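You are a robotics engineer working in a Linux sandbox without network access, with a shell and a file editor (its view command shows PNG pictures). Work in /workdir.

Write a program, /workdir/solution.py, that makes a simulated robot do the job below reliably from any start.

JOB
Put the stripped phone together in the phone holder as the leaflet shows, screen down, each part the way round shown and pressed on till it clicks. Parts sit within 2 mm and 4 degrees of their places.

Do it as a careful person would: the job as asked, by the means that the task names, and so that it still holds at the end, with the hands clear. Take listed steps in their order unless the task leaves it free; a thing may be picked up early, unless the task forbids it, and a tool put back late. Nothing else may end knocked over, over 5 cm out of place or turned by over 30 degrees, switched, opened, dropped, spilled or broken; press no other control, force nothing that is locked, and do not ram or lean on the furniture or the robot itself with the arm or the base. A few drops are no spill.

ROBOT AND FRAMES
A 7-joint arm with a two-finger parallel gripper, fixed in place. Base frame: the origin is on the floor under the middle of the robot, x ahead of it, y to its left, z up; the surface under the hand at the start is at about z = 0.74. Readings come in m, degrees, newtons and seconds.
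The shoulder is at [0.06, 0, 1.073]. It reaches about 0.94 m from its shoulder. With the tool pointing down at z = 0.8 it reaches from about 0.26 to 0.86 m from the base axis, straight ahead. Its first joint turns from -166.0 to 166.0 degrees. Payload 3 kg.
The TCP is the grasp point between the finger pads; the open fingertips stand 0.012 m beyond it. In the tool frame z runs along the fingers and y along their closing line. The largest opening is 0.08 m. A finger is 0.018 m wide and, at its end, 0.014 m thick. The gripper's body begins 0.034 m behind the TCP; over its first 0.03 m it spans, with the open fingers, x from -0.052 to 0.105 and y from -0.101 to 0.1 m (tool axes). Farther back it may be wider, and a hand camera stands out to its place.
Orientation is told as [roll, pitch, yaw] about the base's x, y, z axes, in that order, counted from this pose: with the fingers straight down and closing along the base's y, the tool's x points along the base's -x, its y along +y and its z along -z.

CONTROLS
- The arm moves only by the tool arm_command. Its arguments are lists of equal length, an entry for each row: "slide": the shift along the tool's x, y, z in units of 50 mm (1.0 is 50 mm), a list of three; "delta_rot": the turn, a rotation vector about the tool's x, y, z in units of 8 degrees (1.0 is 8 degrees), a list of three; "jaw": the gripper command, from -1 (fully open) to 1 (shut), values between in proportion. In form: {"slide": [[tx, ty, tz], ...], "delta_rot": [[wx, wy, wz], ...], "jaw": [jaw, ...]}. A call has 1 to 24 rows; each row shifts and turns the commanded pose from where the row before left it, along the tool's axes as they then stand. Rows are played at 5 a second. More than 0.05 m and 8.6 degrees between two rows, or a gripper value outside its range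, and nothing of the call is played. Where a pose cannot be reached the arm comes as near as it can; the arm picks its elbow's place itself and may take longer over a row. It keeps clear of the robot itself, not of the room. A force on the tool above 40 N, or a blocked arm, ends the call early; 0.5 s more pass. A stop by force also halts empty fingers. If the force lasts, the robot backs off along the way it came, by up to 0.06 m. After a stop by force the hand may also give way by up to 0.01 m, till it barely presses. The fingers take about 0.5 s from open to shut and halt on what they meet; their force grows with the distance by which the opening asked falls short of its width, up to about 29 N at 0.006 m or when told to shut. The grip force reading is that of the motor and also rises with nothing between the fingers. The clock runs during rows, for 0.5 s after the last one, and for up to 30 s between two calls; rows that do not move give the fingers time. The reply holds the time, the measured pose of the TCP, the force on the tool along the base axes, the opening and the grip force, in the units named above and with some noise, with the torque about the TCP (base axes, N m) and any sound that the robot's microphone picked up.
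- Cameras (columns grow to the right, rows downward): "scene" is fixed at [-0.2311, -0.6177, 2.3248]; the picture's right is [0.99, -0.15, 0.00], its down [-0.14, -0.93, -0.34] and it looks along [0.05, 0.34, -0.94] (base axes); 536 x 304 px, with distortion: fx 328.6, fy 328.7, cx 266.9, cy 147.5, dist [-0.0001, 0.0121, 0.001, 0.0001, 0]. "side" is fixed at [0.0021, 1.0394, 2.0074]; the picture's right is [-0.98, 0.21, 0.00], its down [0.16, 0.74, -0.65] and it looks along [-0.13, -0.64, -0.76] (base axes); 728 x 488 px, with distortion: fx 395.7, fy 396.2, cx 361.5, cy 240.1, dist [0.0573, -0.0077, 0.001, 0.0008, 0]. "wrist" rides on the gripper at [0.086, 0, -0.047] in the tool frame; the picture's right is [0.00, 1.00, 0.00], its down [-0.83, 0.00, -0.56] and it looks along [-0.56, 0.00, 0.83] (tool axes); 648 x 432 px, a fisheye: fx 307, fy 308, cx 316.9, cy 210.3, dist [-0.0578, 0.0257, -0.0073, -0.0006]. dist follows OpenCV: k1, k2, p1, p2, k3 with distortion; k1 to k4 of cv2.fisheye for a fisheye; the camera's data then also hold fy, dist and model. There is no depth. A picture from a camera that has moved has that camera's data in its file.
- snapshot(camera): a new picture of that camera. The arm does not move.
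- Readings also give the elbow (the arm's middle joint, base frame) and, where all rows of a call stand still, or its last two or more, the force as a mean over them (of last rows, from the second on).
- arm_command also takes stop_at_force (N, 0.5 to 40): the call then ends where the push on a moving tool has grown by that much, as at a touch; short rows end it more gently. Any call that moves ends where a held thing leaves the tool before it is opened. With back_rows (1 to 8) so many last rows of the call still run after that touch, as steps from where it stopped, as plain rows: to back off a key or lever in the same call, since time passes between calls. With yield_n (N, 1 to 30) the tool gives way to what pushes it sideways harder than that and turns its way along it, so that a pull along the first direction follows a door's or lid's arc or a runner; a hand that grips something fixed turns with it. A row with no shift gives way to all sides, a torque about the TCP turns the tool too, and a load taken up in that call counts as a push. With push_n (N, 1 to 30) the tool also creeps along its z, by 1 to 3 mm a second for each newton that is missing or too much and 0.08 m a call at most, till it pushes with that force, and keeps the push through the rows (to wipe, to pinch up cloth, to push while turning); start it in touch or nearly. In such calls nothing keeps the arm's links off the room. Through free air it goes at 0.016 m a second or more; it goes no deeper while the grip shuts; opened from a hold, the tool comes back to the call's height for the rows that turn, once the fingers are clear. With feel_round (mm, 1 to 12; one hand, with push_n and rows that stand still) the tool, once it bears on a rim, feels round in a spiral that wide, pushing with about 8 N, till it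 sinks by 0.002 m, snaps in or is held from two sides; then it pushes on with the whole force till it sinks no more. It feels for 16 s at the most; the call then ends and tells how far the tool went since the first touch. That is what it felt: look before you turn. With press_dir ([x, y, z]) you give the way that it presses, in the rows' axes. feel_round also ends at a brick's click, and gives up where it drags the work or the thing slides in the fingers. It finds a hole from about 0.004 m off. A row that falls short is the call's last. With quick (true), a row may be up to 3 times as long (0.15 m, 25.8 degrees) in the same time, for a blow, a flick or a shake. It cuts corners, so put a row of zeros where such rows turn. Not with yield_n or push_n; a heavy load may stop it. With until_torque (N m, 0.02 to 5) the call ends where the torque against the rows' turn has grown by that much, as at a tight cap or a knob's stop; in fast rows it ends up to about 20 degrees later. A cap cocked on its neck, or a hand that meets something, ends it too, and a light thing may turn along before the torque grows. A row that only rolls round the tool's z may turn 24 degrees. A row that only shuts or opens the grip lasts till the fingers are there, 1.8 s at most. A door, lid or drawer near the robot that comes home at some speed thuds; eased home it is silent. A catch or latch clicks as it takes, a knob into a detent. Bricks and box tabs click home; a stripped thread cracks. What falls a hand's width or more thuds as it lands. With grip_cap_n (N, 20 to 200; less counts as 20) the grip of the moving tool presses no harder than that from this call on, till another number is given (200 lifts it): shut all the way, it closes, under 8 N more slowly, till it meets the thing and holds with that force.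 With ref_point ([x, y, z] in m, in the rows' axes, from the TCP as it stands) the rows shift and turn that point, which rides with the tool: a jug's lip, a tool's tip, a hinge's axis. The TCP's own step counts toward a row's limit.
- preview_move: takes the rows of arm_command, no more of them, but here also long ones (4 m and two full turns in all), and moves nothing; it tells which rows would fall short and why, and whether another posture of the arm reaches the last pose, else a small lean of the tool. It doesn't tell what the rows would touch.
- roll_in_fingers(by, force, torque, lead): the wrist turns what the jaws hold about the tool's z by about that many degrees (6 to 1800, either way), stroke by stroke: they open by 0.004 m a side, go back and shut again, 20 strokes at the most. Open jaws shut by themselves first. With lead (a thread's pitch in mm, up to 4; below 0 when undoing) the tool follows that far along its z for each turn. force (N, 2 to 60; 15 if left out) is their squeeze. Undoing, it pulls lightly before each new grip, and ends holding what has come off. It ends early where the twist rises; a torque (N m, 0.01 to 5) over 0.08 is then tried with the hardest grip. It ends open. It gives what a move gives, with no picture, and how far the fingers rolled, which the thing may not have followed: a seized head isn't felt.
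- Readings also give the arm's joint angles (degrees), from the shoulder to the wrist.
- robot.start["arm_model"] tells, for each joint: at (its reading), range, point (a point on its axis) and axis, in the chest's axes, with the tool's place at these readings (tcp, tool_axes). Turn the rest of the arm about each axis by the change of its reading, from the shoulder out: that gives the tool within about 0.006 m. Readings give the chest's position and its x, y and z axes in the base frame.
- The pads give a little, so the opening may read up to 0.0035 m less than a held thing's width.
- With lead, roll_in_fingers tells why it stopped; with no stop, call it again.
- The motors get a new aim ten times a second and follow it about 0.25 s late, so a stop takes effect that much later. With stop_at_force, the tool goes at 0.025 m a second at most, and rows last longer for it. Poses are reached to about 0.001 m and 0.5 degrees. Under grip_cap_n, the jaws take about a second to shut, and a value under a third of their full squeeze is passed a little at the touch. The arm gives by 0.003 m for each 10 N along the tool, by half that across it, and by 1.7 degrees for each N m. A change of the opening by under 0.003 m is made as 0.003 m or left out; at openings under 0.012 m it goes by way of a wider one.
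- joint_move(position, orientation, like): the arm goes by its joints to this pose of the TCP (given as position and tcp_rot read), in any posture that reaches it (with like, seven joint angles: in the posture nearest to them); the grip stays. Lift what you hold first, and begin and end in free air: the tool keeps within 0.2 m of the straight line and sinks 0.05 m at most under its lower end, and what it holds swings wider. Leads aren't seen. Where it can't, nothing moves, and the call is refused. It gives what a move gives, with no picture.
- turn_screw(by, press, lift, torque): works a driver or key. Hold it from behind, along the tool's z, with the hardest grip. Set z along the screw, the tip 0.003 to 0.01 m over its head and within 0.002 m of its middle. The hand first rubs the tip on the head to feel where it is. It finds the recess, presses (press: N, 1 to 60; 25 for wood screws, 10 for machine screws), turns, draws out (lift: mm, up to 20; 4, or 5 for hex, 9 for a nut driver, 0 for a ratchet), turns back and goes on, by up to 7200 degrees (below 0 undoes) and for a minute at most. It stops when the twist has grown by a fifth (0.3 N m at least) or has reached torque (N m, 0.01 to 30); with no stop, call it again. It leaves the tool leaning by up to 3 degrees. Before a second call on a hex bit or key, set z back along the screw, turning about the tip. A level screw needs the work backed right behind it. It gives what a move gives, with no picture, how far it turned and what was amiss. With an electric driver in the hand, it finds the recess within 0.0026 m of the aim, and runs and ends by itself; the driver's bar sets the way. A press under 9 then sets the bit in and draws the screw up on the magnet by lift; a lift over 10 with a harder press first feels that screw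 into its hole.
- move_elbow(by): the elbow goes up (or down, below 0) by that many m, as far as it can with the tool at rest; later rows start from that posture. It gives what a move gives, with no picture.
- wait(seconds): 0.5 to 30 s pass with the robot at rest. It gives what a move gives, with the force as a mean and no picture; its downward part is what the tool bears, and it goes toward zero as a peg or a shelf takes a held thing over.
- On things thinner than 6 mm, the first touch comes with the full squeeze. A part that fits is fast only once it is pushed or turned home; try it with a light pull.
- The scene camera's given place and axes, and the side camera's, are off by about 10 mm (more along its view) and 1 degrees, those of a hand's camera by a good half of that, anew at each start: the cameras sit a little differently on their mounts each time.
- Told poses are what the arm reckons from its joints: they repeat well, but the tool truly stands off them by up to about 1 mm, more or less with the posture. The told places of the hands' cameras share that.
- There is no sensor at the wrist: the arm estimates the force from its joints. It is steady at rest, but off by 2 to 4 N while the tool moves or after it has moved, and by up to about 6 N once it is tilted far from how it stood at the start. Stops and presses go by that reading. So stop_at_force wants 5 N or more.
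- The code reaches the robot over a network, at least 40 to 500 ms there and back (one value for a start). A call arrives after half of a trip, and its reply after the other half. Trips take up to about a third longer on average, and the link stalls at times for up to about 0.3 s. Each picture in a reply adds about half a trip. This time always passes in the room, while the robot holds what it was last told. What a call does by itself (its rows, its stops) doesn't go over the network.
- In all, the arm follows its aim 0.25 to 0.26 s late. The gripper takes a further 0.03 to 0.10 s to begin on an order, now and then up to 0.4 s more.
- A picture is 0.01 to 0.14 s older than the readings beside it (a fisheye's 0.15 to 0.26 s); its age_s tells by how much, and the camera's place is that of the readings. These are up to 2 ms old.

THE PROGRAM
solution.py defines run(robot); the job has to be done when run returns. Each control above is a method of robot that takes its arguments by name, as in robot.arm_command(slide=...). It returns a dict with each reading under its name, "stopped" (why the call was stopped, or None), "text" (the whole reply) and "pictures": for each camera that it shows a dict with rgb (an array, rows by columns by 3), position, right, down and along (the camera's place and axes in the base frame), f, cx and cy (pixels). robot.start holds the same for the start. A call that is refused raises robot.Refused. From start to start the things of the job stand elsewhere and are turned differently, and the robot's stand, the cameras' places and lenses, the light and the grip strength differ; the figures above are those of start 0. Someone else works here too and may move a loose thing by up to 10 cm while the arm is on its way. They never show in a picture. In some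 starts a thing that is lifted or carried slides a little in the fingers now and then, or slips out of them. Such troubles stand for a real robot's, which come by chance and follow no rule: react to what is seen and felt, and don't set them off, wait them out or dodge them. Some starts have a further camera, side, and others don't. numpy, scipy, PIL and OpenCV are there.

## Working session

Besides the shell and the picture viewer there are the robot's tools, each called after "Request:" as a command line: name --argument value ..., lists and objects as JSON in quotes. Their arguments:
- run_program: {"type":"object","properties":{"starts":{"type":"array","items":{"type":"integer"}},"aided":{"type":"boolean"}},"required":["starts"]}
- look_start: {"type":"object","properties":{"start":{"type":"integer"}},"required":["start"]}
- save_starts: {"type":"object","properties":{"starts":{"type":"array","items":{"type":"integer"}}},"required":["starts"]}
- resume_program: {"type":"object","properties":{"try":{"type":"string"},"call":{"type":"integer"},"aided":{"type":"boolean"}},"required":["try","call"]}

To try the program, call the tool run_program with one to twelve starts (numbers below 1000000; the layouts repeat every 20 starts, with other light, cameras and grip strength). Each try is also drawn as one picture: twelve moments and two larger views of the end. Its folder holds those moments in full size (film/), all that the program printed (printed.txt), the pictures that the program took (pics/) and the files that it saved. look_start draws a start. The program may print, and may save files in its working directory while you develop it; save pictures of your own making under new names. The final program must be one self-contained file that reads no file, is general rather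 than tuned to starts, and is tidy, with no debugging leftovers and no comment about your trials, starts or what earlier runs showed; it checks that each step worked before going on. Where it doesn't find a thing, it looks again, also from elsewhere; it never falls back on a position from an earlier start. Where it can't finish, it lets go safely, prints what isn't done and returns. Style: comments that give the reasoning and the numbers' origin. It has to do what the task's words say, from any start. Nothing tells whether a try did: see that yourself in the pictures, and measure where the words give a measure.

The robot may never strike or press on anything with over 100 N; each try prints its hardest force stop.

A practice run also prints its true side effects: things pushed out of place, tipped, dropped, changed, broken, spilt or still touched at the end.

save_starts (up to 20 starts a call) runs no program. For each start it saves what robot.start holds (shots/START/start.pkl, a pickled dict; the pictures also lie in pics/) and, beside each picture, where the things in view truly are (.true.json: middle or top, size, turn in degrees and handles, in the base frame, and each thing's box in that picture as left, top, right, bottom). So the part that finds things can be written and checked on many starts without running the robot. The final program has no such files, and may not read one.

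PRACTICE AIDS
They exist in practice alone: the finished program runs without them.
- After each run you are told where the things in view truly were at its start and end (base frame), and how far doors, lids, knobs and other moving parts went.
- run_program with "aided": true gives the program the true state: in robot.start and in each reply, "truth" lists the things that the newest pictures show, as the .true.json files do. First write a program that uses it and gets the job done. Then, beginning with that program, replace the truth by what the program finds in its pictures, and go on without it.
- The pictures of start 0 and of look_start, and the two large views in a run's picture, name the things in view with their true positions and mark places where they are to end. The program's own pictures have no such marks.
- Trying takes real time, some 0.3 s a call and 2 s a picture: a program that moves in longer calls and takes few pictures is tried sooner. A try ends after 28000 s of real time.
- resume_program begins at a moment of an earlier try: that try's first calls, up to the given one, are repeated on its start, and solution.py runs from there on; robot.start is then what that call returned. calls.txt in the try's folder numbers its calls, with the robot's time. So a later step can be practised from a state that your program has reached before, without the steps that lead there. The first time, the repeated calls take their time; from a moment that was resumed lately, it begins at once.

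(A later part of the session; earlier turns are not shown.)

```bash
cd /workdir; ls; ls runs | tail -30; wc -l src/*; cat src/a_head.py src/b_models.py
```

```text
dev
pics
runs
shots
solution.py
src
start0
v
013_start17
014_start21
014_start22
014_start24
014_start29
014_start34
014_start36
014_start38
014_start40
015_start0
015_start1
015_start14
015_start17
015_start2
015_start9
016_start9
017_start9
018_start9
019_start10
019_start12
019_start13
019_start15
019_start18
019_start19
019_start3
019_start4
019_start5
019_start6
019_start7
019_start8
   65 src/a_head.py
  114 src/b_models.py
  293 src/c_vision.py
  158 src/d_arm.py
  257 src/e_job.py
  887 total
"""Puts the stripped phone together in its holder."""
from collections import namedtuple

import cv2
import numpy as np
from scipy.ndimage import gaussian_filter1d
from scipy.optimize import least_squares
from scipy.spatial.transform import Rotation

# --------------------------------------------------------------------------------------
# Poses: 4 x 4 matrices. Lengths are in mm and angles in degrees throughout.
# --------------------------------------------------------------------------------------

inv = np.linalg.inv
norm = np.linalg.norm


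def pose(x=0.0, y=0.0, z=0.0, yaw=0.0, pitch=0.0, roll=0.0):
    m = np.eye(4)
    m[:3, :3] = Rotation.from_euler('xyz', [roll, pitch, yaw], degrees=True).as_matrix()
    m[:3, 3] = x, y, z
    return m


def nudge(six):
    """The pose of a shift and a rotation vector."""
    m = np.eye(4)
    m[:3, :3] = Rotation.from_rotvec(six[3:], degrees=True).as_matrix()
    m[:3, 3] = six[:3]
    return m


def gap(a, b):
    """The shift and the rotation vector that lead from pose a to pose b, in a's axes."""
    m = inv(a) @ b
    return np.r_[m[:3, 3], Rotation.from_matrix(m[:3, :3]).as_rotvec(degrees=True)]


def apply(m, points):
    return np.asarray(points, float) @ m[:3, :3].T + m[:3, 3]


def unit(vectors):
    return vectors / np.maximum(norm(vectors, axis=-1, keepdims=True), 1e-9)


def wrap(angle, period=360.0):
    return (angle + period / 2) % period - period / 2


def yaw_of(m):
    return np.degrees(np.arctan2(m[1, 0], m[0, 0]))


def tilt_of(m):
    return np.degrees(np.arccos(np.clip(m[2, 2], -1, 1)))


def levelled(m):
    return pose(*m[:3, 3], yaw_of(m))


def raised(m, by):
    return pose(z=by) @ m


# --------------------------------------------------------------------------------------
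# The things. Each is a list of upright prisms and flat marks with rounded corners, measured
# in calibrated close-ups. A thing's origin is the middle of its foot; its x runs from the
# phone's camera end to its bottom end, as the leaflet shows the part lying in the frame.
# Colours only say which way the picture changes across an edge, so they can be rough.
# --------------------------------------------------------------------------------------

Shape = namedtuple('Shape', 'x y w h radii low top colour side wall')

BLACK, DARK, SLATE = (35, 35, 35), (65, 65, 67), (95, 95, 98)
GREY, SILVER, CREAM, WHITE = (150, 150, 148), (185, 182, 178), (220, 214, 198), (238, 232, 230)
GREEN, BLUE, NAVY, MAT = (55, 110, 75), (60, 120, 185), (60, 100, 145), (95, 145, 200)
ORANGE, GOLD = (195, 115, 60), (225, 195, 115)
OPEN = (np.nan,) * 3        # nothing known: a hole, or what lies beyond the models
HAND = (-1, -1, -1)         # the gripper, whose edges are never measured


def solid(x, y, w, h, radius, low, top, colour, side=None, wall=np.inf):
    """radius is that of all corners, or a pair: those at the -x end and at the +x end."""
    return Shape(x, y, w, h, np.broadcast_to(radius, 2), low, top, colour, side or colour, wall)


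def mark(x, y, w, h, radius, z, colour):
    return solid(x, y, w, h, radius, z, z, colour)


def disc(x, y, diameter, z, colour):
    return mark(x, y, diameter, diameter, diameter / 2, z, colour)


SIGNS = (-1, 1)
PAD_TOP = 16.8              # the holder's two pads, on which the frame lies
FLOOR, RIM = 3.7, 5.4       # the frame's floor and the top of its rim, above its foot

HOLDER = ([solid(0, 0, 168.5, 94.3, 5, 0, 8.7, SILVER, NAVY)]
          + [solid(44.1 * s, 0, 18, 40, 2, 8.7, PAD_TOP, BLACK) for s in SIGNS]
          + [solid(66.6 * s, 0, 9, 34, 0, 8.7, 19.5, BLUE) for s in SIGNS]
          + [solid(44.1 * s, 32.8 * t, 16.1, 8, 0, 8.7, 19.5, BLUE) for s in SIGNS for t in SIGNS])

FRAME = [solid(0, 0, 123.2, 56.8, 8.3, 0, FLOOR, SLATE, DARK), solid(0, 0, 123.2, 56.8, 8.3, FLOOR, RIM, DARK, wall=1),
         mark(15.5, 0, 55, 51.2, 0, FLOOR, (75, 73, 72)),
         mark(16, 0, 28, 24, 0, FLOOR, WHITE), mark(-29.6, 0, 27.8, 49.8, 0, FLOOR, GREEN),
         mark(52.7, 0, 11.7, 42, 0, FLOOR, NAVY), mark(-52.8, 17, 11.8, 7.8, 0, FLOOR, ORANGE),
         disc(-52.7, -17, 10.2, FLOOR, SILVER)]

HEADPHONE = ([solid(0, 0, 12.5, 8.9, 0.5, 0, 4.5, ORANGE), mark(-4.8, 0, 2.4, 6, 0, 4.5, DARK)]
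             + [mark(x, 2.5 * s, 1.7, 2.1, 0, 4.5, GOLD) for x in (-0.85, 1.7, 4.2) for s in SIGNS])

EARPIECE = [solid(0, 0, 8.1, 13.05, 1, 0, 4.2, DARK, BLACK)]

MOTOR = [solid(0, 0, 11, 11, 5.5, 0, 4.4, SILVER), disc(0, 0, 5, 4.4, DARK)]

MAIN_BOARD = ([solid(0, 0, 29.8, 53, 1, 0, 1.25, GREEN), mark(-6.05, 0, 13, 13, 1, 1.25, (45, 70, 55)),
               mark(-6.05, 0, 8.5, 8.5, 0, 1.25, GOLD), solid(-5.8, 16.5, 15.9, 17.2, 0, 1.25, 3.55, CREAM, SLATE),
               solid(8.4, 16.5, 10.3, 17.1, 0, 1.25, 3.55, GREY, SLATE), mark(8.4, 16.5, 6.75, 10.8, 0, 3.55, DARK),
               solid(0, -19, 27.3, 12.2, 0, 1.25, 3.55, CREAM, SLATE)]
              + [mark(13.1, y, 3.3, 1.9, 0, 1.25, GOLD) for y in (-3, 0, 3)])

CAMERA = [solid(0, 0, 11.1, 11.1, 0.5, 0, 4.5, BLACK, GREY), solid(0, 0, 8, 8, 4, 4.5, 6, BLACK)]

CHARGER = ([solid(0, 0, 13, 43.5, 2, 0, 1.2, NAVY), solid(3.35, 0, 6.6, 8.4, 0, 1.2, 4.25, CREAM, GREY),
            solid(-3.3, 13.45, 5.3, 11.6, 0, 1.2, 3.5, CREAM, SLATE), solid(-3.7, -13.6, 5, 10.6, 0, 1.2, 3.2, DARK, BLACK)]
           + [mark(2.9, y, 3.1, 1.6, 0, 1.2, GOLD) for y in (15, 17.4, 19.8)])

COVER = [solid(0, 0, 45.8, 56.2, (7.4, 0), 2.6, 4.1, SLATE), mark(1.7, 0, 12, 12, 1, 4.1, OPEN),
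         mark(-10.8, -19, 13.9, 5.9, 0, 4.1, GOLD), mark(-2, 14.6, 29, 1.1, 0, 4.1, GOLD),
         mark(-6, 22.4, 21, 1.1, 0, 4.1, GOLD), mark(-16.2, 18.5, 1.1, 7.8, 0, 4.1, GOLD)]

SPEAKER = [solid(0, 0, 14.85, 53.5, (0, 6.3), 4.4, 5.9, DARK),
           mark(-0.33, 5.5, 8.8, 17, 1, 5.9, CREAM), mark(-0.33, 5.5, 6.7, 14.8, 0, 5.9, DARK)]

BATTERY = [solid(0, 0, 57, 53.4, 0.5, 0, 5.3, DARK), mark(-25.5, 0, 6, 53.4, 0, 5.3, GOLD),
           mark(18.56, 17.43, 8.8, 8.9, 2, 5.3, WHITE)]

SHELL = ([solid(0, 0, 126.3, 59.9, 9.8, 0, 8.05, WHITE), disc(-36.1, 0, 14.8, 8.05, DARK), disc(-36.1, 0, 10.8, 8.05, OPEN)]
         + [disc(x, 2.2 * k - 1.55, 1.1, 8.05, DARK) for x in (52.1, 54.3, 56.5) for k in range(7)])

TIP = 12.0                  # the fingertips stand this far beyond the TCP
DOWN = np.diag([-1.0, 1.0, -1.0, 1.0])      # the tool's axes at zero roll, pitch and yaw


def hand_shapes(opening):
    """What of the gripper can hide things, in tool axes: fingers, links and body, a little large."""
    half = opening / 2
    return ([solid(0, s * (half + 7.6), 19.5, 15.6, 0, -16, TIP, HAND) for s in SIGNS]
            + [solid(0, s * (half + 24), 30, 44, 0, -36, -10, HAND) for s in SIGNS]
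            + [solid(0, 0, 76, 210, 0, -44, -33, HAND)])



SMALL_REST = [solid(0, 0, 170, 250, 4, 0, 3, CREAM)]
PEDESTAL = 10.8             # the rests bear their parts this high above the mat

# The parts in the leaflet's order.
#   seat      where its foot belongs: x and y in the frame, and z above the frame's floor
#   turn      the hand's yaw against the part: 180 grips it across the phone, 90 along it
#   tip       the fingertips' height above its foot
#   period    the turn after which it looks the same again (0: it is round)
#   spread    the opening of the fingers that press it, wide so that a large part goes down level
#   pressed   the height above the floor at which those fingers rest on it once it is home
#   slot      its place on the small rest, for the parts too small to tell apart from afar
Part = namedtuple('Part', 'name shapes seat turn tip period spread pressed slot')
PARTS = [Part('frame', FRAME, (0, 0, -FLOOR), 180, -2.0, 360, 0, 0.0, None),
         Part('headphone module', HEADPHONE, (-53.5, 17, 0), 90, 0.3, 360, 0, 4.5, (21, -92)),
         Part('earpiece', EARPIECE, (-53, 0, 0), 90, 0.3, 180, 0, 4.2, (-21, -92)),
         Part('coin motor', MOTOR, (-53, -17, 0), 90, 0.3, 0, 0, 4.4, (-63, -92)),
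         Part('main board', MAIN_BOARD, (-30, 0, 0), 180, -1.0, 360, 24, 3.5, None),
         Part('camera', CAMERA, (-36, 0, 1.2), 180, 0.8, 90, 0, 6.7, (63, -92)),
         Part('charging board', CHARGER, (53, 0, 0), 180, -1.0, 360, 0, 4.2, None),
         Part('inner cover', COVER, (-37.7, 0, 1.7), 180, 0.3, 360, 24, 5.8, None),
         Part('loudspeaker', SPEAKER, (53.3, 0, 0), 180, 1.5, 360, 0, 5.9, None),
         Part('battery', BATTERY, (16, 0, 0), 180, 1.0, 360, 0, 5.3, None),
         Part('back shell', SHELL, (0, 0, -1), 180, 1.0, 360, 24, 7.1, None)]
```

```bash
cd /workdir; cat src/c_vision.py src/d_arm.py
```

```text
# --------------------------------------------------------------------------------------
# Seeing: a template search in a plan view gives rough poses; fitting the model's edges to
# those of the picture makes them exact and tells how well the model explains the picture.
# --------------------------------------------------------------------------------------

def covers(shape, x, y, shrink):
    radius = np.where(x < shape.x, *shape.radii)
    a, b = np.abs(x - shape.x) - shape.w / 2 + radius, np.abs(y - shape.y) - shape.h / 2 + radius
    depth = radius - np.hypot(np.maximum(a, 0), np.maximum(b, 0)) - np.minimum(np.maximum(a, b), 0)
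    return (depth > shrink) & (depth < shape.wall)


def cast(things, origin, rays, shrink=0.0, pitch=0.4):
    """How far each ray goes till it meets one of the (shapes, pose) things, and the colour there."""
    depth, colour = np.full(len(rays), np.inf), np.full((len(rays), 3), np.nan)
    for shapes, where in things:
        o, d = apply(inv(where), origin), rays @ where[:3, :3]
        for s in shapes:
            slices = np.linspace(s.top, s.low, min(int(np.ceil((s.top - s.low) / pitch)), 20) + 1)
            t = (slices[:, None] - o[..., 2]) / np.where(np.abs(d[:, 2]) < 1e-9, 1e-9, d[:, 2])
            t[(t < 0) | ~covers(s, o[..., 0] + t * d[:, 0], o[..., 1] + t * d[:, 1], shrink)] = np.inf
            first = t.min(0)
            nearer = np.isfinite(first) & (first <= depth + 1e-6)       # a later mark paints over
            depth[nearer] = first[nearer]
            colour[nearer] = np.where(t.argmin(0)[nearer, None] == 0, s.colour, s.side)
    return depth, colour


def outline(shape, step):
    """Points round a shape, about a step apart, and their outward normals."""
    points, normals = [], []
    for sx in SIGNS:
        radius = shape.radii[int(sx > 0)]
        keep_off = max(radius, min(0.7, shape.w / 2, shape.h / 2))      # sharp corners blur
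        for sy in SIGNS:
            corner = np.array([shape.w / 2, shape.h / 2])
            for axis in (0, 1):
                length = corner[axis] - keep_off
                count = int(np.ceil(length / step - 0.2))
                for k in range(count):
                    p, n = corner.copy(), np.zeros(2)
                    p[axis], n[1 - axis] = (k + 0.5) / count * length, 1
                    points.append(p * (sx, sy))
                    normals.append(n * (sx, sy))
            count = int(np.ceil(radius * np.pi / 2 / step)) if radius > 1.5 or radius == shape.w / 2 else 0
            for k in range(count):
                angle = (k + 0.5) / count * np.pi / 2
                n = np.array([np.cos(angle), np.sin(angle)])
                points.append((corner - radius + radius * n) * (sx, sy))
                normals.append(n * (sx, sy))
    return np.reshape(points, (-1, 2)) + (shape.x, shape.y), np.reshape(normals, (-1, 2))


def rims(shapes, pixel):
    """Points on the upper and lower rims of all shapes that pixels of this size resolve, their
    normals, and for each the number of the first shape of its kind."""
    points, normals, kinds = [], [], []
    sizes = [(s.w, s.h) for s in shapes]
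    for s in shapes:
        if min(s.w, s.h) < 2 * pixel:
            continue
        p, n = outline(s, min(2.5 * pixel * max(1.0, (s.w + s.h) / 40) ** 0.5, max(1.0, (s.w + s.h) / 8)))
        for z in {s.top, s.low}:
            points.append(np.c_[p, np.full(len(p), z)])
            normals.append(np.c_[n, np.zeros(len(p))])
            kinds.append(np.full(len(p), sizes.index((s.w, s.h))))
    return np.vstack(points), np.vstack(normals), np.concatenate(kinds)


# Edges of a model as a view should show them: points in the thing's axes, their pixels, the way
# across the edge, how the colour changes that way (zero if unknown), and each point's share.
Edges = namedtuple('Edges', 'points pixels across change share')


def contrast(slope, change):
    """How steeply the colour changes the expected way, or any way where none is expected."""
    return np.where(change.any(-1), np.sum(slope * change, -1), norm(slope, axis=-1))


class View:
    """A picture of the wrist camera, with the camera's pose and the hand as it stood."""

    def __init__(self, picture, tool, opening, mount):
        self.rgb = picture['rgb'].astype(np.float32)
        self.focus = np.array([picture['f'], picture['fy']])
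        self.middle = np.array([picture['cx'], picture['cy']])
        self.dist = picture['dist']
        self.tool, self.camera = tool, tool @ mount
        self.hand = hand_shapes(opening), tool

    def project(self, points, camera=None):
        p = apply(inv(self.camera if camera is None else camera), points)
        off_axis = np.maximum(np.hypot(p[..., 0], p[..., 1]), 1e-9)
        angle = np.arctan2(off_axis, p[..., 2])
        bent = angle * np.polyval([*self.dist[3::-1], 1.0], np.minimum(angle, 1.4) ** 2)
        return p[..., :2] * (bent / off_axis)[..., None] * self.focus + self.middle

    def within(self, pixels):
        """Inside the picture and the fisheye's circle, which closes in one focal length out."""
        size = np.array(self.rgb.shape[1::-1])
        return np.all((pixels > 4) & (pixels < size - 5), -1) & (norm(pixels - self.middle, axis=-1) < self.focus[0])

    def shows(self, points):
        eye = self.camera[:3, 3]
        hidden = cast([self.hand], eye, unit(points - eye))[0] < norm(points - eye, axis=1)
        return self.within(self.project(points)) & ~hidden

    def pixel_size(self, point):
        return norm(point - self.camera[:3, 3]) / self.focus[0]

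    def sample(self, pixels, image=None):
        pixels = pixels.astype(np.float32)
        return cv2.remap(self.rgb if image is None else image, pixels[..., 0], pixels[..., 1],
                         cv2.INTER_CUBIC, borderMode=cv2.BORDER_REPLICATE)

    def plan(self, plane, half, step):
        """The square of a plane within half of its origin, as seen from straight above."""
        ticks = np.arange(-half, half + 1) * step
        x, y = np.meshgrid(ticks, ticks)
        blur = max(0.3, 0.4 * step / self.pixel_size(plane[:3, 3]))     # against aliasing
        pixels = self.project(apply(plane, np.dstack([x, y, 0 * x])))
        return self.sample(pixels, cv2.GaussianBlur(self.rgb, (0, 0), blur))

    def expect(self, shapes, where, others=()):
        """The edges that a thing at that pose would show, among other things and the hand."""
        eye, size = self.camera[:3, 3], self.pixel_size(where[:3, 3])
        local, normals, kinds = rims(shapes, size)
        points, normals = apply(where, local), normals @ where[:3, :3].T
        rays, tangents = unit(points - eye), np.cross(where[:3, 2], normals)
        sideways = unit(np.cross(tangents, rays))
        sideways *= np.sign(np.sum(sideways * normals, 1))[:, None]
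        things = [*others, (shapes, where), self.hand]

        def beside(pixels, things):
            return cast(things, eye, unit(points + pixels * size * sideways - eye))[1]

        inner, outer = beside(-0.8, things), beside(0.8, things)
        change, pixels = np.nan_to_num(outer - inner), self.project(points)
        keep = (self.within(pixels) & (cast(things, eye, rays, 0.1)[0] > norm(points - eye, axis=1) - 0.3)
                & np.isnan(beside(-3, [self.hand])[:, 0]) & np.isnan(beside(3, [self.hand])[:, 0])
                & ((np.isnan(inner[:, 0]) != np.isnan(outer[:, 0])) | (norm(change, axis=1) > 40)))
        across = unit(self.project(points + 0.1 * tangents) - pixels)[:, ::-1] * (-1, 1)
        across *= np.sign(np.sum(across * (self.project(points + 0.1 * sideways) - pixels), 1))[:, None]
        share = np.bincount(kinds[keep])[kinds[keep]] ** -0.5           # so that marks count beside a long outline
        return Edges(local[keep], pixels[keep], across[keep], unit(change[keep]), share)

    def measure(self, edges, reach):
        """Finds the edges in the picture, up to reach pixels off: where, how surely, and the bright side."""
        # Colour profiles across the edge, in quarter pixels, averaged over three along it.
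        offsets = np.arange(-reach - 2, reach + 2.01, 0.25)
        line = edges.pixels[:, None] + offsets[:, None] * edges.across[:, None]
        profile = sum(self.sample(line + k * edges.across[:, None, ::-1] * (-1, 1)) for k in (-1, 0, 1)) / 3
        slope = 4 * gaussian_filter1d(profile, 2.8, axis=1, order=1, mode='nearest')
        strength = contrast(slope, edges.change[:, None])

        # Of the peaks the strongest wins, a near one before a far one.
        before, here, after = strength[:, 7:-9], strength[:, 8:-8], strength[:, 9:-7]
        merit = np.where((here >= before) & (here > after), here, 0) / (1 + (offsets[8:-8] / reach) ** 2)
        pick = np.arange(len(merit)), merit.argmax(1)
        a, b, c, seen = before[pick], here[pick], after[pick], slope[:, 8:-8][pick]
        found = offsets[8:-8][pick[1]] + 0.125 * np.clip((a - c) / np.minimum(a - 2 * b + c, -1e-6), -1, 1)
        agreement = np.clip((b / np.maximum(norm(seen, axis=1), 1e-6) - 0.4) / 0.3, 0, 1)
        weight = np.clip((b - 3) / 7, 0, 1) * agreement * (merit[pick] > 0)     # grain alone gives about 3
        return edges.pixels + found[:, None] * edges.across, weight, np.sign(seen.sum(1))


def sweep(view, shapes, where, extent, others=()):
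    """Tries poses within extent (x, y, z and the turns about them) on a grid that shifts the
    edges by about a pixel a step, and returns the one whose edges the picture shows best."""
    edges = view.expect(shapes, where, others)
    if not len(edges.points):
        return where
    axes = np.flatnonzero(extent)
    rates = np.array([view.project(apply(where @ nudge(0.01 * np.eye(6)[k]), edges.points)) - edges.pixels for k in axes]) / 0.01
    counts = np.asarray(extent)[axes] * np.sqrt(np.mean(np.sum(rates ** 2, 2), 1))
    counts *= min(1.0, (12000 / np.prod(2 * counts + 1)) ** (1 / len(axes)))       # keeps the work in bounds
    ticks = [np.linspace(-1, 1, 2 * int(np.ceil(n)) + 1) for n in counts]
    grid = np.stack(np.meshgrid(*ticks), -1).reshape(-1, len(axes))
    smooth = cv2.GaussianBlur(view.rgb, (0, 0), 0.7)
    down, right = np.gradient(smooth, axis=(0, 1))
    scores = []
    for chunk in np.array_split(grid * np.asarray(extent)[axes], len(grid) // 1000 + 1):
        pixels = edges.pixels + np.tensordot(chunk, rates, 1)
        slope = view.sample(pixels, right) * edges.across[:, :1] + view.sample(pixels, down) * edges.across[:, 1:]
        strength = contrast(slope, edges.change)
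        scores.append(strength / (np.abs(strength) + 12) @ edges.share / edges.share.sum())
    six = np.zeros(6)
    six[axes] = grid[np.argmax(np.concatenate(scores) - 0.01 * norm(grid, axis=1))] * np.asarray(extent)[axes]
    return where @ nudge(six)


Fit = namedtuple('Fit', 'pose support count doubt mount')


def fit(shapes, where, views, slack, others=(), prior=None, mount_slack=np.zeros(6), reach=2.5):
    """Fits a thing's pose to the edges in the views, starting at where.

    slack says how far (x, y, z, then the turns about them) it may be from the prior pose.
    With mount_slack the camera's seat on the hand is fitted, too. The last unknown is how far
    bright areas bleed into dark ones. support is the share of the model's edges that was found.
    """
    prior = where if prior is None else prior
    spread = np.r_[slack, mount_slack, 0.3]
    free = np.flatnonzero(spread)
    cameras = [v.camera for v in views]
    x = np.r_[gap(prior, where) * (spread[:6] > 0), np.zeros(7)]

    def misses(x):
        place, mount = prior @ nudge(x[:6]), nudge(x[6:12])
        return np.concatenate([np.sum((v.project(apply(place, e.points), c @ mount) - found) * e.across, 1) - x[12] * bright
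                               for v, c, e, found, _, bright in seen])

    for reach in np.geomspace(reach, 1.5, 2 + int(np.log(reach / 1.5) / 0.6)):
        expected = [v.expect(shapes, prior @ nudge(x[:6]), others) for v in views]
        seen = [(v, c, e, *v.measure(e, reach)) for v, c, e in zip(views, cameras, expected) if len(e.points)]
        if not seen:
            return Fit(where, 0.0, 0, np.asarray(slack, float), np.eye(4))
        weight = np.concatenate([entry[4] for entry in seen])
        miss = misses(x)
        rates = np.column_stack([(misses(x + 1e-3 * np.eye(13)[k]) - miss) / 1e-3 for k in free])
        step = np.zeros(len(free))
        for k in range(10):                 # outliers count less and less; a point is good to 0.5 px
            trust = weight / (1 + ((miss + rates @ step) / max(0.35, 0.6 * reach * 0.7 ** k)) ** 2) / 0.5 ** 2
            normal = rates.T @ (rates * trust[:, None]) + np.diag(spread[free] ** -2.0)
            step = -np.linalg.solve(normal, rates.T @ (trust * miss) + x[free] / spread[free] ** 2)
        x[free] += step
        for v, c in zip(views, cameras):
            v.camera = c @ nudge(x[6:12])
    good = weight * np.clip(2 - np.abs(misses(x)) / 0.5, 0, 1)
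    doubt = np.zeros(13)
    doubt[free] = np.sqrt(np.diag(inv(normal)))
    support = np.average(good, weights=np.concatenate([e.share for e in expected]))
    return Fit(prior @ nudge(x[:6]), support, int(good.sum()), doubt[:6], nudge(x[6:12]))


def search(view, shapes, ground, about, radius, swing=180.0, keep=3):
    """The likeliest poses of a thing on a ground of that colour, as (likeness, pose), best first.

    It is sought in the plane of the pose about, within radius of it and turned by up to swing.
    """
    body = shapes[0]
    size, top = max(body.w, body.h), np.median([s.top for s in shapes])
    pixel = view.pixel_size(about[:3, 3])
    step = max(0.7 * pixel, size / 60)
    nx, ny = (int((side / 2 + 2 + size / 25) / step + 0.5) for side in (body.w, body.h))
    x, y = np.meshgrid(*((np.arange(2 * (2 * n + 1)) - 2 * n - 0.5) * step / 2 for n in (nx, ny)))
    grid, window = np.c_[x.ravel(), y.ravel(), np.full(x.size, top)], (2 * nx + 1, 2 * ny + 1)

    def template(where):
        """The thing as the camera would see it there, brought into the plane of its top."""
        eye = apply(inv(where), view.camera[:3, 3])
        colours = cast([(shapes, np.eye(4))], eye, unit(grid - eye), pitch=step)[1]
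        image = np.where(np.isnan(colours), ground, colours).reshape(*x.shape, 3).astype(np.float32)
        image = cv2.resize(cv2.GaussianBlur(image, (0, 0), max(1.0, 1.7 * pixel / step)), window, interpolation=cv2.INTER_AREA)
        image -= image.mean((0, 1))
        return image / norm(image)

    span = int(radius / step)
    half = span + int(np.hypot(nx, ny)) + 2
    plan = view.plan(about @ pose(z=top), half, step)
    count = int(np.ceil(swing / np.degrees(3 * step / size)))           # the ends move by 1.5 steps
    off = np.hypot(*np.meshgrid(*[np.arange(-span, span + 1)] * 2)) > span + 0.5
    hits = []
    for yaw in np.linspace(-swing, swing, 2 * count + 1)[int(swing == 180):]:
        turned, turn = about @ pose(yaw=yaw), pose(yaw=yaw)[:2, :2]
        image = cv2.warpAffine(plan, np.c_[turn, half - turn @ (span + nx, span + ny)],
                               (2 * (span + nx) + 1, 2 * (span + ny) + 1), flags=cv2.WARP_INVERSE_MAP | cv2.INTER_LINEAR)
        variance = (cv2.blur(image * image, window) - cv2.blur(image, window) ** 2).sum(2)[ny:-ny, nx:-nx]
        # Normalised correlation, with a floor under the variance so that plain ground scores low.
        likeness = cv2.matchTemplate(image, template(turned), cv2.TM_CCORR) / np.sqrt(np.prod(window) * (variance + 300))
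        likeness[off] = -1
        for _ in range(keep + 2):
            _, best, _, at = cv2.minMaxLoc(likeness)
            hits.append((best, turned @ pose(*(np.array(at) - span) * step)))
            cv2.circle(likeness, at, min(nx, ny), -1, -1)
    chosen = []
    for best, where in sorted(hits, key=lambda hit: -hit[0]):
        if best < 0.2 or len(chosen) == keep:
            break
        if not any(norm(gap(other, where)[:2]) < min(body.w, body.h) / 2 and abs(gap(other, where)[5]) < 45
                   for _, other in chosen) and view.shows(apply(where, [[0, 0, top]]))[0]:
            chosen.append((best, where))
    return chosen


def locate(view, shapes, ground, about, radius, swing, slack, others=()):
    """The best fit of a thing near a pose."""
    loose = 1 + max(shapes[0].w, shapes[0].h) / 40                      # how rough the search leaves it
    fits = [fit(shapes, sweep(view, shapes, where, (loose, loose, 0, 0, 0, min(6, swing)), others), [view], slack, others,
                reach=2.5 + slack[2] / 3) for _, where in search(view, shapes, ground, about, radius, swing)]
    return max(fits, key=lambda f: f.support, default=None)


# --------------------------------------------------------------------------------------
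# The arm
# --------------------------------------------------------------------------------------

class Trouble(Exception):
    """A step didn't work out; whoever catches this looks again and tries anew."""


def stance(point, yaw, pitch=0.0, roll=0.0):
    """A pose of the tool. At yaw 0 the camera is on the -x side; pitch swings the wrist to +x."""
    return pose(*point, yaw, pitch, roll) @ DOWN


def angles_of(tool):
    """Yaw, pitch and roll of a pose of the tool."""
    return Rotation.from_matrix((tool @ DOWN)[:3, :3]).as_euler('xyz', degrees=True)[::-1]


class Arm:
    def __init__(self, robot):
        self.robot, self.reply = robot, robot.start
        self.aim = self.here                # the commanded pose, from which the next row counts
        self.jaw = 1 - np.clip(self.opening, 0, 80) / 40
        self.clicks = 0

        # The wrist camera's pose in tool axes: as told for now, and exact after Job.calibrate.
        picture, camera = robot.start['pictures']['wrist'], np.eye(4)
        camera[:3, :3] = Rotation.from_matrix(np.column_stack([picture[k] for k in ('right', 'down', 'along')])).as_matrix()
        camera[:3, 3] = 1000 * np.asarray(picture['position'])
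        self.mount = inv(self.here) @ camera

        model = robot.start['arm_model']
        points, along = 1000 * np.array(model['point']), np.array(model['tool_axes'])[:, 2]
        hand = 1000 * np.array(model['tcp']) - points[5]
        self.shoulder = 1000 * np.array(robot.start['chest position']) + points[1]
        self.stretch = norm(points[3] - points[1]) + norm(points[5] - points[3])
        self.hand_length, self.hand_offset = hand @ along, norm(np.cross(hand, along))
        self.roll_range = model['range'][6]

    @property
    def here(self):
        return stance(1000 * np.array(self.reply['position']), *self.reply['tcp_rot'][::-1])

    @property
    def opening(self):
        return 1000 * self.reply['grip_width']

    @property
    def load(self):
        return self.reply['force'][2]

    def bearing(self, tool):
        return np.degrees(np.arctan2(*(tool[:2, 3] - self.shoulder[:2])[::-1]))

    def last_joint(self, tool):
        """With the tool pointing down, the last joint stands near the arm's bearing less the yaw."""
        middle = np.mean(self.roll_range)
        return middle + wrap(self.bearing(tool) - angles_of(tool)[0] - middle)

    def spare_reach(self, tool):
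        """By how much the arm could stretch further at this pose."""
        flange = tool[:3, 3] - self.hand_length * tool[:3, 2] - self.shoulder
        along = flange @ tool[:3, 2]
        return self.stretch - np.hypot(along, norm(flange - along * tool[:3, 2]) - self.hand_offset)

    def reaches(self, tool):
        # The margins keep off the stretched elbow and allow for the roughness of last_joint.
        low, high = self.roll_range
        return self.spare_reach(tool) > 8 and low + 12 < self.last_joint(tool) < high - 12

    def play(self, poses, **options):
        """Sends the tool through the poses, a row each. A stop raises Trouble."""
        for first in range(0, len(poses), 24):
            rows = []
            for target in poses[first:first + 24]:
                rows.append(gap(self.aim, target))
                self.aim = target
            rows = np.array(rows)
            self.reply = self.robot.arm_command(slide=(rows[:, :3] / 50).tolist(), delta_rot=(rows[:, 3:] / 8).tolist(),
                                                jaw=[self.jaw] * len(rows), **options)
            self.clicks += sum(line.startswith('heard') and 'snap' in line for line in self.reply['text'].splitlines())
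            if self.reply['stopped']:
                self.aim = self.here
                raise Trouble('the arm stopped: %s' % self.reply['stopped'])

    def go(self, target, step=35.0, still=2, **options):
        """Goes straight to a pose in free air, turning the way that the last joint allows."""
        start, end = angles_of(self.aim), angles_of(target)
        start[0] += 360 * np.round((self.bearing(self.aim) - self.reply['joint angles'][6] - start[0]) / 360)
        end[0] = self.bearing(target) - self.last_joint(target)
        origin, way = self.aim[:3, 3], target[:3, 3] - self.aim[:3, 3]
        count = int(max(norm(way) / step, norm(end - start) / 7.5)) + 1
        self.play([stance(origin + k * way, *(start + k * (end - start))) for k in np.arange(1, count + 1) / count]
                  + [target] * still, **options)
        if still:
            self.retally(0.7)

    def retally(self, share):
        """Rows count from the commanded pose, which no reply tells, so self.aim drifts on long ways.
        At rest in free air the reading shows it again, but for a scatter of 0.3 mm."""
        self.aim = self.aim @ nudge(share * gap(self.aim, self.here))

    def travel(self, target, height):
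        """Goes to a pose by way of at least that height."""
        height = max(height, target[2, 3])
        if self.aim[2, 3] < height - 1:
            self.go(raised(self.aim, height - self.aim[2, 3]), still=0)
        if height > target[2, 3] + 1:
            self.go(raised(target, height - target[2, 3]), still=0)
        self.go(target)

    def settle(self, target, within=0.3):
        """Goes to a pose, and comes anew from above while the scatter leaves the tool beside it."""
        self.go(target)
        for k in range(8):
            if norm(self.here[:2, 3] - target[:2, 3]) < within:
                break
            self.play([raised(target, 3)] * 2 + [target] * 2)
            self.retally(0.4)

    def descend(self, height, step, until):
        """Goes straight down to that height, or till until(the load gained) holds; returns that gain.

        The force reading is only good at rest, hence the steps. Rows of 0.5 mm are slow enough
        to meet something rigid, and the arm's give then adds no more than 3 N for each mm.
        """
        idle, gain = self.load, 0.0
        while not until(gain) and self.aim[2, 3] > height + 0.01:
            by = min(step, self.aim[2, 3] - height)
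            rows = int(np.ceil(by / 0.5))
            self.play([raised(self.aim, -by * min(k / rows, 1)) for k in range(1, rows + 3)])
            gain = self.load - idle
            self.trace += '%.1f:%.0f%s ' % (self.here[2, 3] - height, gain, '*' * self.clicks if 'snap' in self.reply['text'] else '')  #dbg
        return gain

    trace = ''  #dbg
    def set_jaws(self, opening, rows=4, **options):
        self.jaw = 1 - np.clip(opening, 0, 80) / 40
        self.play([self.aim] * rows, **options)

    def view_of(self, reply):
        return View(reply['pictures']['wrist'], self.here, self.opening, self.mount)

    def look(self):
        return self.view_of(self.robot.snapshot(camera='wrist'))


LENS = np.array([86.0, 0.0, -47.0])         # the wrist camera in tool axes


def viewpoint(point, distance, angle, yaw, pitch=0.0, roll=0.0):
    """The pose of the tool from which the camera sees a point at that distance, and at that angle
    to the fingers' direction. The picture spans -5 to 73 degrees; the fingers stand at 55."""
    tool = stance((0, 0, 0), yaw, pitch, roll)
    sight = LENS + distance * np.array([-np.sin(np.radians(angle)), 0, np.cos(np.radians(angle))])
    return pose(*(point - apply(tool, sight))) @ tool
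```

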